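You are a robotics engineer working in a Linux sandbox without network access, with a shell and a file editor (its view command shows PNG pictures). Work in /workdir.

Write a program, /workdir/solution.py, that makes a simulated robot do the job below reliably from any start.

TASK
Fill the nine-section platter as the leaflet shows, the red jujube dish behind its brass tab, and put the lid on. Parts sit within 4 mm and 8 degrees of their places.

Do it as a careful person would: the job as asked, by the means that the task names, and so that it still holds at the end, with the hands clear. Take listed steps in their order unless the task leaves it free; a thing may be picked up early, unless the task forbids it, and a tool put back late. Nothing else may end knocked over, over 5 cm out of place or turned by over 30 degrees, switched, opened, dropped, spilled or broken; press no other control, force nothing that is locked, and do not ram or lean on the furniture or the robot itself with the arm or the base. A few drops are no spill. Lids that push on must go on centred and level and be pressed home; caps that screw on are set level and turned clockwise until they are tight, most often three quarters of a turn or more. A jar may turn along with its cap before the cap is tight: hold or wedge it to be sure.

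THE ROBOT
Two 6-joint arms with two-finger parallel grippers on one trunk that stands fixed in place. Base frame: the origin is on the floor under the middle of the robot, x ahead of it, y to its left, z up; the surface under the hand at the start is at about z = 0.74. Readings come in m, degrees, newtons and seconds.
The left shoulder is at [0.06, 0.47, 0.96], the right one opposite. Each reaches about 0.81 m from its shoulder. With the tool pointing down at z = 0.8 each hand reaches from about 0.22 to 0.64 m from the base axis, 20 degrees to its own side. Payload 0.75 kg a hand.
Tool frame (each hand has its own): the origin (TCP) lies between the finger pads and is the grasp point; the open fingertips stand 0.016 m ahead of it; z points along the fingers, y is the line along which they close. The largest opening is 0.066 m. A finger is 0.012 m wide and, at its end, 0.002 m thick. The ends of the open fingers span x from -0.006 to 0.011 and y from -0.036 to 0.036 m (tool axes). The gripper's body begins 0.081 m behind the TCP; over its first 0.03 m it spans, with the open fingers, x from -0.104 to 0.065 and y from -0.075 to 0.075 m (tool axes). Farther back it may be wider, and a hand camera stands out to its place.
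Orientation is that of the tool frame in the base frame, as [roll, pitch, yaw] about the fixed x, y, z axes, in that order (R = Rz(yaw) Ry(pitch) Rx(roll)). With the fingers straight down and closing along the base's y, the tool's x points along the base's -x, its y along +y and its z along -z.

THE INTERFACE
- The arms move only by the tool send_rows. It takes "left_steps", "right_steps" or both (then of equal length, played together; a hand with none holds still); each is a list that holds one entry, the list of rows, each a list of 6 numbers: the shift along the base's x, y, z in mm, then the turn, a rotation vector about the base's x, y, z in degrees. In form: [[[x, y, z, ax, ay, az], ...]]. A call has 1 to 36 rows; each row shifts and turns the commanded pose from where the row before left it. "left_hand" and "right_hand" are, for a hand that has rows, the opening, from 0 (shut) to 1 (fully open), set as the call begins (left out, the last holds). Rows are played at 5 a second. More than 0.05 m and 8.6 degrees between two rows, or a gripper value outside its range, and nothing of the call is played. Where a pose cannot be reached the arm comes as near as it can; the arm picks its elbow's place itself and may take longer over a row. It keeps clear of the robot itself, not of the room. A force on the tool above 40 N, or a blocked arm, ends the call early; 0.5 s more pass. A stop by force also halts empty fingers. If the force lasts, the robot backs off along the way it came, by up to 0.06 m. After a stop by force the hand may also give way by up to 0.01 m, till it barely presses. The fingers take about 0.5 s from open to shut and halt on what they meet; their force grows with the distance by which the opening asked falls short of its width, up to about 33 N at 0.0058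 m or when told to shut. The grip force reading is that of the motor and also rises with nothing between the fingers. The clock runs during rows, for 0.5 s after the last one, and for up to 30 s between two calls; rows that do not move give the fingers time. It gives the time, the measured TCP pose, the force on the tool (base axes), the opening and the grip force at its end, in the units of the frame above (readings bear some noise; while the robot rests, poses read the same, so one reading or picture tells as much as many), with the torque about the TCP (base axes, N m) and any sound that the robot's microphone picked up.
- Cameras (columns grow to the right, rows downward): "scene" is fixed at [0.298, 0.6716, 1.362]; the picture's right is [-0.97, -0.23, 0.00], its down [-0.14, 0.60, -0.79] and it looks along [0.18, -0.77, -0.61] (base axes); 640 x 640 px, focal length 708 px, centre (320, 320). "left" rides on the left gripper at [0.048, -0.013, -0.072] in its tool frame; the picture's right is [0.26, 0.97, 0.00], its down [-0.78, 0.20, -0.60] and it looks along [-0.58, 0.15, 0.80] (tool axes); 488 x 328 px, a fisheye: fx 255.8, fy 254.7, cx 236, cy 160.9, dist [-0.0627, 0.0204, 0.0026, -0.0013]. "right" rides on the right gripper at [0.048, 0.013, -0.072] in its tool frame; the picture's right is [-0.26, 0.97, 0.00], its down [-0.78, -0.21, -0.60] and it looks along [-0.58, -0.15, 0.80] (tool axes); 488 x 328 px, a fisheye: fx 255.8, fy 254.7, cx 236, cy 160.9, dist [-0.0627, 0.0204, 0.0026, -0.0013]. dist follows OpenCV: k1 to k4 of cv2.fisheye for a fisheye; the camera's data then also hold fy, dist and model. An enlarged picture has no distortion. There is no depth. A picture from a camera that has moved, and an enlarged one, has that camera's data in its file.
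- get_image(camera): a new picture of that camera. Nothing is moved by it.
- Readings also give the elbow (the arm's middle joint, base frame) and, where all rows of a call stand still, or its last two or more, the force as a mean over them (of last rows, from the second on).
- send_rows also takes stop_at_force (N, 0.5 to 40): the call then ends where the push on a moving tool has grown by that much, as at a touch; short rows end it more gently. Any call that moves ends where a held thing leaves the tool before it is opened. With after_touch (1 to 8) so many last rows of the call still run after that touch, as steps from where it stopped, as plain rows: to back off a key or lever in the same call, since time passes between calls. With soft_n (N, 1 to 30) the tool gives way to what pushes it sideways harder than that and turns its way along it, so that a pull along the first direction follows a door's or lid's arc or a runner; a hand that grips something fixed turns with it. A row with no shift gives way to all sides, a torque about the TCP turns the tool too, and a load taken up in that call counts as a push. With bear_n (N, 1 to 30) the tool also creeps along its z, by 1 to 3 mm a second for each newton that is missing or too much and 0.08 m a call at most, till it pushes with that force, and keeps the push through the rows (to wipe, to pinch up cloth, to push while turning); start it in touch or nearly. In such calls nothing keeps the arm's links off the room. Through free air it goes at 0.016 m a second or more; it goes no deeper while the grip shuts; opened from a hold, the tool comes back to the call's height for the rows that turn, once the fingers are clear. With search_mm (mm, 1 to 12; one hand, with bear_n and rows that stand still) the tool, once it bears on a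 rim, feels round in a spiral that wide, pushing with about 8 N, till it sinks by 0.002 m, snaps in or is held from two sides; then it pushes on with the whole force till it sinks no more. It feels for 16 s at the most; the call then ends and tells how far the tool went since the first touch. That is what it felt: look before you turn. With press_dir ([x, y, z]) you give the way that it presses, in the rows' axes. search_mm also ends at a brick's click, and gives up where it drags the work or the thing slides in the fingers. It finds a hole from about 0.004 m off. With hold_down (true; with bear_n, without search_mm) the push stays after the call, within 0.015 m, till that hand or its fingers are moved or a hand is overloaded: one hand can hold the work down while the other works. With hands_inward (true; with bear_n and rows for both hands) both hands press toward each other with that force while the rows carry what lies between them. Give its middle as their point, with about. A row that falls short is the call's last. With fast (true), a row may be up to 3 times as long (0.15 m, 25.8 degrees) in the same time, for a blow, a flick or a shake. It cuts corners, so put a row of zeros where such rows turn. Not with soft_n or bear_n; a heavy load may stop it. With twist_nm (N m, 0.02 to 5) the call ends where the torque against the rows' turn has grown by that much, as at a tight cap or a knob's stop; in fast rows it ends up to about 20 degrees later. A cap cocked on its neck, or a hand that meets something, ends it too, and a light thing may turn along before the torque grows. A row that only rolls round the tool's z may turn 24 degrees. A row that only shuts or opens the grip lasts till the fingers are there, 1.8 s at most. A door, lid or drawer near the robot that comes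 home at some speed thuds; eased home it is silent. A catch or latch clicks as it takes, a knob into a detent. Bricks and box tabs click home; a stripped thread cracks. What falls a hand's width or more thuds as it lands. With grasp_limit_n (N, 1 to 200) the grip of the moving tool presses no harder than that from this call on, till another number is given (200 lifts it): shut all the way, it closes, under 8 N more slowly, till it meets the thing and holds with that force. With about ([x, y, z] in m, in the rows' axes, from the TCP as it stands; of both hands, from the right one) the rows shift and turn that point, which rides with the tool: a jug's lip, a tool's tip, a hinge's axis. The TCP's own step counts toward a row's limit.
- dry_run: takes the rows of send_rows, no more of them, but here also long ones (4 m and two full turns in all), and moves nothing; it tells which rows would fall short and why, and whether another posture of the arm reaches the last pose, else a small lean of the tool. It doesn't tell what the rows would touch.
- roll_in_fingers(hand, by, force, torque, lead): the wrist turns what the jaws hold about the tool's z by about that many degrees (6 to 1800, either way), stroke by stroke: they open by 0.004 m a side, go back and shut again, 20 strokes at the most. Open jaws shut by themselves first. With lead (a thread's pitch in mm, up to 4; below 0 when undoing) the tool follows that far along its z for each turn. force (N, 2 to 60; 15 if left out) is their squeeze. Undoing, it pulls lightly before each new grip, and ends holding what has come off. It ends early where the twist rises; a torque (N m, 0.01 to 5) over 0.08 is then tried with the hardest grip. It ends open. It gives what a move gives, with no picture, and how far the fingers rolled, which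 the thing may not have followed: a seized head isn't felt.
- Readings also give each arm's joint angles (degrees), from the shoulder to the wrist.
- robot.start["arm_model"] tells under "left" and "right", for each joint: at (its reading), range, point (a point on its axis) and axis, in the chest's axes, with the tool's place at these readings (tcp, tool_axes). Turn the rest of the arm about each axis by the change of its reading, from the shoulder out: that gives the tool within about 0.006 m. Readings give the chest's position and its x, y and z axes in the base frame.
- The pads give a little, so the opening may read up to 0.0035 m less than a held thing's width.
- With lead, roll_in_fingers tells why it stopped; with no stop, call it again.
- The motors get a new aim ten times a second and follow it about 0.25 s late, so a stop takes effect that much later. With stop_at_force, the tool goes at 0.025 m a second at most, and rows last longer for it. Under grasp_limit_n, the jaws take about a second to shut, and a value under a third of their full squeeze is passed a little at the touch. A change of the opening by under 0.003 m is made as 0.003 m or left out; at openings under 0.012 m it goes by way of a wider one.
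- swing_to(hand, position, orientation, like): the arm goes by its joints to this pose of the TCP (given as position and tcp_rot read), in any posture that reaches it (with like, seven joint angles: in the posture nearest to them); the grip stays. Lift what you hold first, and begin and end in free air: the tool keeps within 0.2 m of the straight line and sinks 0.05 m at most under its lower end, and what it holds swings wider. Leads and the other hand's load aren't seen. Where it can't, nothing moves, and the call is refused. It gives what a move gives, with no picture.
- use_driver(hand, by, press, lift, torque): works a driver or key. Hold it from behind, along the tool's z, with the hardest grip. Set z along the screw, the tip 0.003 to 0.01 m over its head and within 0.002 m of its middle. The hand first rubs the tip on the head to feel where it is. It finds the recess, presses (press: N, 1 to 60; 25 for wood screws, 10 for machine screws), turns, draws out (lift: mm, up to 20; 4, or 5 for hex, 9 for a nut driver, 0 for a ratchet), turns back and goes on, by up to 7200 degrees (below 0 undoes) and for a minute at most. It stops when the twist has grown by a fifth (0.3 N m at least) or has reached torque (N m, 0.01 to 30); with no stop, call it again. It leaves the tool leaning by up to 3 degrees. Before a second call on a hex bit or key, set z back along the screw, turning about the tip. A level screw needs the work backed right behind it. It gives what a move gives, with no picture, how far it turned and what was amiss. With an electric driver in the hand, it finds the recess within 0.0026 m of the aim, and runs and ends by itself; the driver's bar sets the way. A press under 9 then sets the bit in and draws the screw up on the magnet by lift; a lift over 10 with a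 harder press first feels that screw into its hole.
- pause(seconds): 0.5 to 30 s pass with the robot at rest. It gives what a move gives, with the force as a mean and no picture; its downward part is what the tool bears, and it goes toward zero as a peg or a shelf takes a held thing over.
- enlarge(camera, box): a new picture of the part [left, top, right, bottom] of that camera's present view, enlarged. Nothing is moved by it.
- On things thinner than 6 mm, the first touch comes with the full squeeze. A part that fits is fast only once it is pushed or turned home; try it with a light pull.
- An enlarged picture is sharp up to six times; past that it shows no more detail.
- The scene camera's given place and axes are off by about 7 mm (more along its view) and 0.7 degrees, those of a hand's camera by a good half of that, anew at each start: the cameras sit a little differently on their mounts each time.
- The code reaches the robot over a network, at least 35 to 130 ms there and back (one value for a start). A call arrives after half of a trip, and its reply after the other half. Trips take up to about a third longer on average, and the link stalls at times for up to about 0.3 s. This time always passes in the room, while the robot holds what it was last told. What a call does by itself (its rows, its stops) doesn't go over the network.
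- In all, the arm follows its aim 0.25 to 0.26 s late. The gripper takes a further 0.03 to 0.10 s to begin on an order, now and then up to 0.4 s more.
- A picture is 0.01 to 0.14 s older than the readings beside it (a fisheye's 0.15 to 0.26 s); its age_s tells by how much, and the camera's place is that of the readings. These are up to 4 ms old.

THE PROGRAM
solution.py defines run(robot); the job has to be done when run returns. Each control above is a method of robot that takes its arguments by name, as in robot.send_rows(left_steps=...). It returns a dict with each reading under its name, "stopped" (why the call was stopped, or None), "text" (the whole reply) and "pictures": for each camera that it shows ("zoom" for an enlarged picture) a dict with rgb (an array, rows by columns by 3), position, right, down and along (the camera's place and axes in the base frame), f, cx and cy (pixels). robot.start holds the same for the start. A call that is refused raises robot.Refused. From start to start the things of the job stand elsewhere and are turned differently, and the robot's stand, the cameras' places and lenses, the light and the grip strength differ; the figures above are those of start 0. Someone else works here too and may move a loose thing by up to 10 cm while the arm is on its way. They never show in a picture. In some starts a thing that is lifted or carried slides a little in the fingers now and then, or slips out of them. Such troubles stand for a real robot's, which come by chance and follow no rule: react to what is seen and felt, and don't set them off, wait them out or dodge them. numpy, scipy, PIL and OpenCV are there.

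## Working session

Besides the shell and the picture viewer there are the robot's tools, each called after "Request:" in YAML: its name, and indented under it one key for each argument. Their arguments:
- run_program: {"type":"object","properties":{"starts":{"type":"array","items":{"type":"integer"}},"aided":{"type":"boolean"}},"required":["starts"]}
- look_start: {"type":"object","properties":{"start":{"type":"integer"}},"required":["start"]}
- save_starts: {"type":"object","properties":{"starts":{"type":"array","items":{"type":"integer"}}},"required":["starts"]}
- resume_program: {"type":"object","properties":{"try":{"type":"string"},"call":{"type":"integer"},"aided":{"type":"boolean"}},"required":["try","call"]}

Start 0 reads:
clock: 0.0
left_position: [0.3409, 0.0954, 1.0428]
left_tcp_rot: [179.5, -0.4, 179.9]
left_force: [0.9, 0.0, -0.3]
left_ft_torque: [0.04, 0.02, 0.0]
left_grip_width: 0.066
left_grasp_force: 0.1
left_joint angles: [53.1, 23.0, 0.0, 61.3, 0.1, 96.4, 52.9]
left_elbow: [0.1629, 0.3321, 1.2129]
right_position: [0.3799, -0.2548, 1.0355]
right_tcp_rot: [-179.7, -0.5, -179.9]
right_force: [-0.3, -0.5, -0.5]
right_ft_torque: [0.01, 0.01, -0.03]
right_grip_width: 0.066
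right_grasp_force: 0.0
right_joint angles: [33.9, 5.5, 0.0, 87.9, 0.0, 87.3, 33.8]
right_elbow: [0.1329, -0.4212, 1.253]
chest position: [0.0001, 0.0002, 0.96]
chest axes: [[1.0, -0.0002, 0.0], [0.0002, 1.0, 0.0], [0.0, 0.0, 1.0]]
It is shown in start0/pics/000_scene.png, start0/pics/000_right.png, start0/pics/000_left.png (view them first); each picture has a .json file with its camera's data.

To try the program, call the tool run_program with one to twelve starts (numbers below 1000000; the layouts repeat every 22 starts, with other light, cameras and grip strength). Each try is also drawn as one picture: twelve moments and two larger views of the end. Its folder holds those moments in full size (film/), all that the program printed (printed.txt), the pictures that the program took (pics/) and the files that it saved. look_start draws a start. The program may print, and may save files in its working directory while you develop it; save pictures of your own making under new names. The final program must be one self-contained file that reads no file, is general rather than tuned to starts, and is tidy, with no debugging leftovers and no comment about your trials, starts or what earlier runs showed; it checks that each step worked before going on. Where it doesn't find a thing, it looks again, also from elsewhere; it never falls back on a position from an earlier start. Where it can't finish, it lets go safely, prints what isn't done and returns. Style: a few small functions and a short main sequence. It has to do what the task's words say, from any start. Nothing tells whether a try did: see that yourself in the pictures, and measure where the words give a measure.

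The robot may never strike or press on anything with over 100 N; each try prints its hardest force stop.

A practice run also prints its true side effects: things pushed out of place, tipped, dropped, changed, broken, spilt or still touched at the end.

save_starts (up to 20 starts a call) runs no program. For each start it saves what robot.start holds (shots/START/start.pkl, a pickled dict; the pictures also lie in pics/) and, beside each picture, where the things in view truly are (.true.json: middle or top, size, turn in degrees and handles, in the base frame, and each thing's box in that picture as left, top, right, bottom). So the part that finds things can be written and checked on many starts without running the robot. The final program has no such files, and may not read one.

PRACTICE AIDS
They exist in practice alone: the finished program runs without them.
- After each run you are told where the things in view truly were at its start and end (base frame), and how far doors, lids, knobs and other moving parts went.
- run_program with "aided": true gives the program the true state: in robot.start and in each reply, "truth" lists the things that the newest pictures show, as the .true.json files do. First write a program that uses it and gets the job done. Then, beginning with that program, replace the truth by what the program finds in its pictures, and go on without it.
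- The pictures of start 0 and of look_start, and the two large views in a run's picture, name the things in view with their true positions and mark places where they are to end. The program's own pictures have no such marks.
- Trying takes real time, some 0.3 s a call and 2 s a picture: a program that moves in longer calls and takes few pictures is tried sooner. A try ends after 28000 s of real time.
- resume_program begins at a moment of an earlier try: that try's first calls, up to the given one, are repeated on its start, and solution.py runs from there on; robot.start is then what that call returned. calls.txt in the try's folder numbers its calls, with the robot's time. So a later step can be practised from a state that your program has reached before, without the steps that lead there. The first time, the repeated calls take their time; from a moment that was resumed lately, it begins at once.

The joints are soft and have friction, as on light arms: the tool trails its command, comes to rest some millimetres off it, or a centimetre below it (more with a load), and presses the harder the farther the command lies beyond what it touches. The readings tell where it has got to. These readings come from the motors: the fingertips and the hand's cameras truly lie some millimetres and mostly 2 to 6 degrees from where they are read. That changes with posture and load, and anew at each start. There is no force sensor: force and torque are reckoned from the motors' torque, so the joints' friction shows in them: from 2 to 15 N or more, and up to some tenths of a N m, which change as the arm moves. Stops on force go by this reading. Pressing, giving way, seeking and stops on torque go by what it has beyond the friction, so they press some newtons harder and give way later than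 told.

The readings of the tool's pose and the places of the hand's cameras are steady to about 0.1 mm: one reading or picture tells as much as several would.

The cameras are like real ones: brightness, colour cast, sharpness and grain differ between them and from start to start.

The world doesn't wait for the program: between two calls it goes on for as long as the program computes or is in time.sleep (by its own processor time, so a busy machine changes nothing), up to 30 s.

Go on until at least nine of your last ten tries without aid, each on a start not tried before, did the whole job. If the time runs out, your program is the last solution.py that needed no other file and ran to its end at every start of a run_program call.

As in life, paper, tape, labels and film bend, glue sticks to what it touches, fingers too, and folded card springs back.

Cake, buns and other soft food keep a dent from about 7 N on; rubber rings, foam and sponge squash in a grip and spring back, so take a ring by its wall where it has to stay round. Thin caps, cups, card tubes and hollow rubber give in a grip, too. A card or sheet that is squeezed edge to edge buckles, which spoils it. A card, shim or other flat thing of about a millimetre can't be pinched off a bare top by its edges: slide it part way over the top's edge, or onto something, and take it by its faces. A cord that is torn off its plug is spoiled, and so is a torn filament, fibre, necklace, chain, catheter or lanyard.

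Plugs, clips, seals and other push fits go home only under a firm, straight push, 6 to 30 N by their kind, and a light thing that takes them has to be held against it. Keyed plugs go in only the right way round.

```bash
cd /workdir; ls -laR . | head -50; cat start0/pics/*.json; nproc; python3 -V; python3 -c "import numpy, scipy, cv2, PIL; print(numpy.__version__, scipy.__version__, cv2.__version__, PIL.__version__)"
```

```text
.:
total 16
drwxr-xr-x  4 agent agent 4096 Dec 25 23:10 .
drwxr-xr-x 22 root  root  4096 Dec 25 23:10 ..
drwxr-xr-x  2 agent agent 4096 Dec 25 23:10 pics
drwxr-xr-x  3 agent agent 4096 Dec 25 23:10 start0

./pics:
total 8
drwxr-xr-x 2 agent agent 4096 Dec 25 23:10 .
drwxr-xr-x 4 agent agent 4096 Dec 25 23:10 ..

./start0:
total 12
drwxr-xr-x 3 agent agent 4096 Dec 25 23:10 .
drwxr-xr-x 4 agent agent 4096 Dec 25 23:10 ..
drwxr-xr-x 2 agent agent 4096 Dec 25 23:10 pics

./start0/pics:
total 1088
drwxr-xr-x 2 agent agent   4096 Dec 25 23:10 .
drwxr-xr-x 3 agent agent   4096 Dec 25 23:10 ..
-rw-r--r-- 1 agent agent    273 Jan  1  1970 000_left.json
-rw-r--r-- 1 agent agent 247049 Jan  1  1970 000_left.png
-rw-r--r-- 1 agent agent    275 Jan  1  1970 000_right.json
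-rw-r--r-- 1 agent agent 266717 Jan  1  1970 000_right.png
-rw-r--r-- 1 agent agent    195 Jan  1  1970 000_scene.json
-rw-r--r-- 1 agent agent 570765 Jan  1  1970 000_scene.png
{"position": [0.2935, 0.0823, 1.1167], "right": [-0.2538, 0.9672, 0.0112], "down": [0.78, 0.1978, 0.5936], "along": [0.5719, 0.1593, -0.8047], "f": 255.8, "cx": 236.0, "cy": 160.9, "fy": 254.7, "dist": [-0.0627, 0.0204, 0.0026, -0.0013], "model": "fisheye", "age_s": 0.234}{"position": [0.3314, -0.2427, 1.1073], "right": [0.2541, 0.9671, -0.007], "down": [0.7806, -0.2008, 0.592], "along": [0.5711, -0.1558, -0.806], "f": 255.8, "cx": 236.0, "cy": 160.9, "fy": 254.7, "dist": [-0.0627, 0.0204, 0.0026, -0.0013], "model": "fisheye", "age_s": 0.238}{"position": [0.298, 0.6716, 1.362], "right": [-0.9739, -0.2271, 0.0], "down": [-0.1395, 0.5979, -0.7893], "along": [0.1793, -0.7687, -0.614], "f": 708.4, "cx": 320.0, "cy": 320.0, "age_s": 0.03}2
Python 3.13.15
2.3.5 1.16.1 4.12.0 12.3.0
```

View /workdir/start0/pics/000_scene.png

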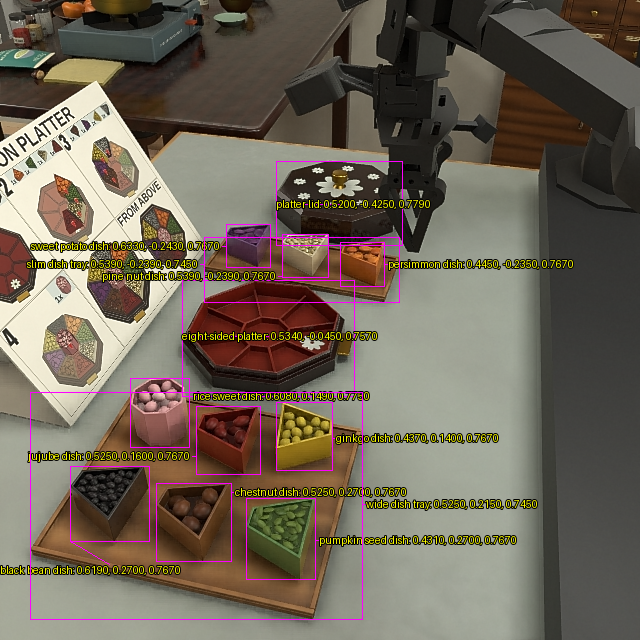

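View /workdir/start0/pics/000_right.png

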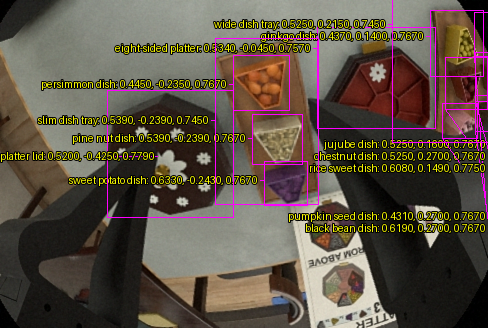

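View /workdir/start0/pics/000_left.png

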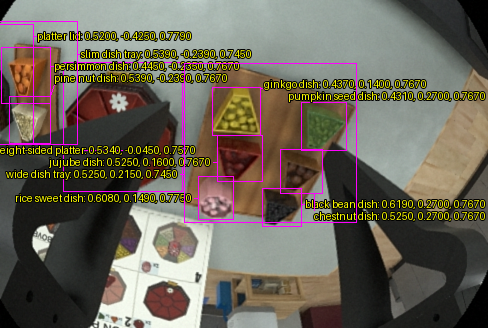

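Request:
save_starts:
  starts: [0,1,2,3,4,5,6,7,8,9,10,11,12,13,14,15,16,17,18,19]

```text
shots/0: start.pkl, pics/000_scene.true.json, pics/000_right.true.json, pics/000_left.true.json
shots/1: start.pkl, pics/000_scene.true.json, pics/000_right.true.json, pics/000_left.true.json
shots/2: start.pkl, pics/000_scene.true.json, pics/000_right.true.json, pics/000_left.true.json
shots/3: start.pkl, pics/000_scene.true.json, pics/000_right.true.json, pics/000_left.true.json
shots/4: start.pkl, pics/000_scene.true.json, pics/000_right.true.json, pics/000_left.true.json
shots/5: start.pkl, pics/000_scene.true.json, pics/000_right.true.json, pics/000_left.true.json
shots/6: start.pkl, pics/000_scene.true.json, pics/000_right.true.json, pics/000_left.true.json
shots/7: start.pkl, pics/000_scene.true.json, pics/000_right.true.json, pics/000_left.true.json
shots/8: start.pkl, pics/000_scene.true.json, pics/000_right.true.json, pics/000_left.true.json
shots/9: start.pkl, pics/000_scene.true.json, pics/000_right.true.json, pics/000_left.true.json
shots/10: start.pkl, pics/000_scene.true.json, pics/000_right.true.json, pics/000_left.true.json
shots/11: start.pkl, pics/000_scene.true.json, pics/000_right.true.json, pics/000_left.true.json
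shots/12: start.pkl, pics/000_scene.true.json, pics/000_right.true.json, pics/000_left.true.json
shots/13: start.pkl, pics/000_scene.true.json, pics/000_right.true.json, pics/000_left.true.json
shots/14: start.pkl, pics/000_scene.true.json, pics/000_right.true.json, pics/000_left.true.json
shots/15: start.pkl, pics/000_scene.true.json, pics/000_right.true.json, pics/000_left.true.json
shots/16: start.pkl, pics/000_scene.true.json, pics/000_right.true.json, pics/000_left.true.json
shots/17: start.pkl, pics/000_scene.true.json, pics/000_right.true.json, pics/000_left.true.json
shots/18: start.pkl, pics/000_scene.true.json, pics/000_right.true.json, pics/000_left.true.json
shots/19: start.pkl, pics/000_scene.true.json, pics/000_right.true.json, pics/000_left.true.json
```

```bash
cd /workdir; ls -R shots/0; cat shots/0/pics/000_scene.true.json; python3 -c "
import pickle
s=pickle.load(open('shots/0/start.pkl','rb'))
for k,v in s.items():
    if k=='pictures':
        for c,p in v.items(): print(c,{a:(b if a!='rgb' else b.shape) for a,b in p.items()})
    else: print(k,':',v)
"
```

```text
shots/0:
pics
start.pkl

shots/0/pics:
000_left.json
000_left.png
000_left.true.json
000_right.json
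000_right.png
000_right.true.json
000_scene.json
000_scene.png
000_scene.true.json
{"time_s": 0.0, "things": [{"name": "eight-sided platter", "centre": [0.534, -0.045, 0.757], "size": [0.208, 0.224, 0.034], "yaw": -87.0, "tilt": 0, "foot_top_z": [0.74, 0.774], "box": [182, 280, 354, 396]}, {"name": "jujube dish", "centre": [0.525, 0.16, 0.767], "size": [0.072, 0.059, 0.04], "yaw": -87.0, "tilt": 0, "foot_top_z": [0.747, 0.787], "box": [196, 406, 260, 474]}, {"name": "pine nut dish", "centre": [0.539, -0.239, 0.767], "size": [0.072, 0.059, 0.04], "yaw": -96.0, "tilt": 0, "foot_top_z": [0.747, 0.787], "box": [282, 234, 328, 277]}, {"name": "pumpkin seed dish", "centre": [0.431, 0.27, 0.767], "size": [0.072, 0.059, 0.04], "yaw": -88.0, "tilt": 0, "foot_top_z": [0.747, 0.787], "box": [246, 498, 315, 579]}, {"name": "persimmon dish", "centre": [0.445, -0.235, 0.767], "size": [0.072, 0.059, 0.04], "yaw": -89.0, "tilt": 0, "foot_top_z": [0.747, 0.787], "box": [340, 242, 384, 286]}, {"name": "black bean dish", "centre": [0.619, 0.27, 0.767], "size": [0.072, 0.059, 0.04], "yaw": -94.0, "tilt": 0, "foot_top_z": [0.747, 0.787], "box": [70, 466, 149, 541]}, {"name": "ginkgo dish", "centre": [0.437, 0.14, 0.767], "size": [0.072, 0.059, 0.04], "yaw": 100.0, "tilt": 0, "foot_top_z": [0.747, 0.787], "box": [276, 402, 332, 470]}, {"name": "sweet potato dish", "centre": [0.633, -0.243, 0.767], "size": [0.072, 0.059, 0.04], "yaw": -89.0, "tilt": 0, "foot_top_z": [0.747, 0.787], "box": [226, 224, 270, 267]}, {"name": "chestnut dish", "centre": [0.525, 0.27, 0.767], "size": [0.072, 0.059, 0.04], "yaw": -94.0, "tilt": 0, "foot_top_z": [0.747, 0.787], "box": [156, 483, 231, 561]}, {"name": "rice sweet dish", "centre": [0.608, 0.149, 0.775], "size": [0.058, 0.058, 0.056], "yaw": 152.0, "tilt":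 0, "foot_top_z": [0.747, 0.803], "box": [130, 378, 189, 447]}, {"name": "platter lid", "centre": [0.52, -0.425, 0.779], "size": [0.208, 0.208, 0.079], "yaw": -90.0, "tilt": 0, "foot_top_z": [0.74, 0.819], "box": [276, 161, 402, 245]}, {"name": "slim dish tray", "centre": [0.539, -0.239, 0.745], "size": [0.115, 0.29, 0.011], "yaw": -92.0, "tilt": 0, "foot_top_z": [0.74, 0.751], "box": [204, 237, 399, 302]}, {"name": "wide dish tray", "centre": [0.525, 0.215, 0.745], "size": [0.24, 0.29, 0.011], "yaw": -90.0, "tilt": 0, "foot_top_z": [0.74, 0.751], "box": [30, 392, 362, 619]}]}stopped : None
text : clock: 0.0
left_position: [0.3409, 0.0954, 1.0428]
left_tcp_rot: [179.5, -0.4, 179.9]
left_force: [0.9, 0.0, -0.3]
left_ft_torque: [0.04, 0.02, 0.0]
left_grip_width: 0.066
left_grasp_force: 0.1
left_joint angles: [53.1, 23.0, 0.0, 61.3, 0.1, 96.4, 52.9]
left_elbow: [0.1629, 0.3321, 1.2129]
right_position: [0.3799, -0.2548, 1.0355]
right_tcp_rot: [-179.7, -0.5, -179.9]
right_force: [-0.3, -0.5, -0.5]
right_ft_torque: [0.01, 0.01, -0.03]
right_grip_width: 0.066
right_grasp_force: 0.0
right_joint angles: [33.9, 5.5, 0.0, 87.9, 0.0, 87.3, 33.8]
right_elbow: [0.1329, -0.4212, 1.253]
chest position: [0.0001, 0.0002, 0.96]
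chest axes: [[1.0, -0.0002, 0.0], [0.0002, 1.0, 0.0], [0.0, 0.0, 1.0]]
clock : 0.0
left_position : [0.3409, 0.0954, 1.0428]
left_tcp_rot : [179.5, -0.4, 179.9]
left_force : [0.9, 0.0, -0.3]
left_ft_torque : [0.04, 0.02, 0.0]
left_grip_width : 0.066
left_grasp_force : 0.1
left_joint angles : [53.1, 23.0, 0.0, 61.3, 0.1, 96.4, 52.9]
left_elbow : [0.1629, 0.3321, 1.2129]
right_position : [0.3799, -0.2548, 1.0355]
right_tcp_rot : [-179.7, -0.5, -179.9]
right_force : [-0.3, -0.5, -0.5]
right_ft_torque : [0.01, 0.01, -0.03]
right_grip_width : 0.066
right_grasp_force : 0.0
right_joint angles : [33.9, 5.5, 0.0, 87.9, 0.0, 87.3, 33.8]
right_elbow : [0.1329, -0.4212, 1.253]
chest position : [0.0001, 0.0002, 0.96]
chest axes : [[1.0, -0.0002, 0.0], [0.0002, 1.0, 0.0], [0.0, 0.0, 1.0]]
scene {'position': array([0.298 , 0.6716, 1.362 ]), 'right': array([-0.9739, -0.2271,  0.    ]), 'down': array([-0.1395,  0.5979, -0.7893]), 'along': array([ 0.1793, -0.7687, -0.614 ]), 'f': 708.4, 'cx': 320.0, 'cy': 320.0, 'age_s': 0.03, 'rgb': (640, 640, 3)}
right {'position': array([ 0.3314, -0.2427,  1.1073]), 'right': array([ 0.2541,  0.9671, -0.007 ]), 'down': array([ 0.7806, -0.2008,  0.592 ]), 'along': array([ 0.5711, -0.1558, -0.806 ]), 'f': 255.8, 'cx': 236.0, 'cy': 160.9, 'fy': 254.7, 'dist': array([-0.0627,  0.0204,  0.0026, -0.0013]), 'model': 'fisheye', 'age_s': 0.238, 'rgb': (328, 488, 3)}
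left {'position': array([0.2935, 0.0823, 1.1167]), 'right': array([-0.2538,  0.9672,  0.0112]), 'down': array([0.78  , 0.1978, 0.5936]), 'along': array([ 0.5719,  0.1593, -0.8047]), 'f': 255.8, 'cx': 236.0, 'cy': 160.9, 'fy': 254.7, 'dist': array([-0.0627,  0.0204,  0.0026, -0.0013]), 'model': 'fisheye', 'age_s': 0.234, 'rgb': (328, 488, 3)}
arm_model : {'left': {'at': [53.1, 23.01, 0.0, 61.31, 0.06, 96.4, 52.94], 'range': [[-175.0, 175.0], [-104.0, 70.0], [0.0, 0.0], [2.0, 178.0], [-175.0, 175.0], [-105.0, 126.0], [-175.0, 175.0]], 'point': [[0.06, 0.47, -0.0481], [0.06, 0.47, 0.0], [0.06, 0.47, 0.0], [0.1633, 0.3324, 0.2528], [0.2828, 0.1732, 0.2726], [0.3426, 0.0937, 0.2825], [0.3417, 0.0947, 0.1778]], 'axis': [[0.0, 0.0, -1.0], [0.7996, 0.6005, 0.0], [0.0, 0.0, 0.0], [0.7996, 0.6005, 0.0], [-0.5975, 0.7957, -0.0989], [0.7997, 0.6004, -0.0011], [0.0085, -0.0094, 0.9999]], 'slides': [False, False, False, False, False, False, False], 'tcp': [0.341, 0.0956, 0.0828], 'tool_axes': [[-1.0, 0.002, 0.0077], [0.0021, 1.0, 0.0094], [-0.0077, 0.0094, -0.9999]]}, 'right': {'at': [33.93, 5.53, 0.0, 87.85, 0.03, 87.26, 33.77], 'range': [[-175.0, 175.0], [-104.0, 70.0], [0.0, 0.0], [2.0, 178.0], [-175.0, 175.0], [-105.0, 126.0], [-175.0, 175.0]], 'point': [[0.06, -0.47, -0.048], [0.06, -0.47, 0.0], [0.06, -0.47, 0.0], [0.1332, -0.4208, 0.2929], [0.2988, -0.3093, 0.2811], [0.3816, -0.2536, 0.2752], [0.3806, -0.2542, 0.1704]], 'axis': [[0.0, 0.0, 1.0], [-0.5582, 0.8297, 0.0], [0.0, 0.0, 0.0], [-0.5582, 0.8297, 0.0], [0.8282, 0.5573, -0.0589], [-0.5582, 0.8297, 0.0005], [-0.0095, -0.0058, -0.9999]], 'slides': [False, False, False, False, False, False, False], 'tcp': [0.3798, -0.2548, 0.0755], 'tool_axes': [[-1.0, -0.002, 0.0088], [-0.0021, 1.0, -0.0057], [-0.0087, -0.0058, -0.9999]]}}
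```

Request:
save_starts:
  starts: [20,21,22,23,24,25,26,27,28,29,30,31,32,33,34,35,36,37,38,39]

```text
shots/20: start.pkl, pics/000_scene.true.json, pics/000_right.true.json, pics/000_left.true.json
shots/21: start.pkl, pics/000_scene.true.json, pics/000_right.true.json, pics/000_left.true.json
shots/22: start.pkl, pics/000_scene.true.json, pics/000_right.true.json, pics/000_left.true.json
shots/23: start.pkl, pics/000_scene.true.json, pics/000_right.true.json, pics/000_left.true.json
shots/24: start.pkl, pics/000_scene.true.json, pics/000_right.true.json, pics/000_left.true.json
shots/25: start.pkl, pics/000_scene.true.json, pics/000_right.true.json, pics/000_left.true.json
shots/26: start.pkl, pics/000_scene.true.json, pics/000_right.true.json, pics/000_left.true.json
shots/27: start.pkl, pics/000_scene.true.json, pics/000_right.true.json, pics/000_left.true.json
shots/28: start.pkl, pics/000_scene.true.json, pics/000_right.true.json, pics/000_left.true.json
shots/29: start.pkl, pics/000_scene.true.json, pics/000_right.true.json, pics/000_left.true.json
shots/30: start.pkl, pics/000_scene.true.json, pics/000_right.true.json, pics/000_left.true.json
shots/31: start.pkl, pics/000_scene.true.json, pics/000_right.true.json, pics/000_left.true.json
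shots/32: start.pkl, pics/000_scene.true.json, pics/000_right.true.json, pics/000_left.true.json
shots/33: start.pkl, pics/000_scene.true.json, pics/000_right.true.json, pics/000_left.true.json
shots/34: start.pkl, pics/000_scene.true.json, pics/000_right.true.json, pics/000_left.true.json
shots/35: start.pkl, pics/000_scene.true.json, pics/000_right.true.json, pics/000_left.true.json
shots/36: start.pkl, pics/000_scene.true.json, pics/000_right.true.json, pics/000_left.true.json
shots/37: start.pkl, pics/000_scene.true.json, pics/000_right.true.json, pics/000_left.true.json
shots/38: start.pkl, pics/000_scene.true.json, pics/000_right.true.json, pics/000_left.true.json
shots/39: start.pkl, pics/000_scene.true.json, pics/000_right.true.json, pics/000_left.true.json
```

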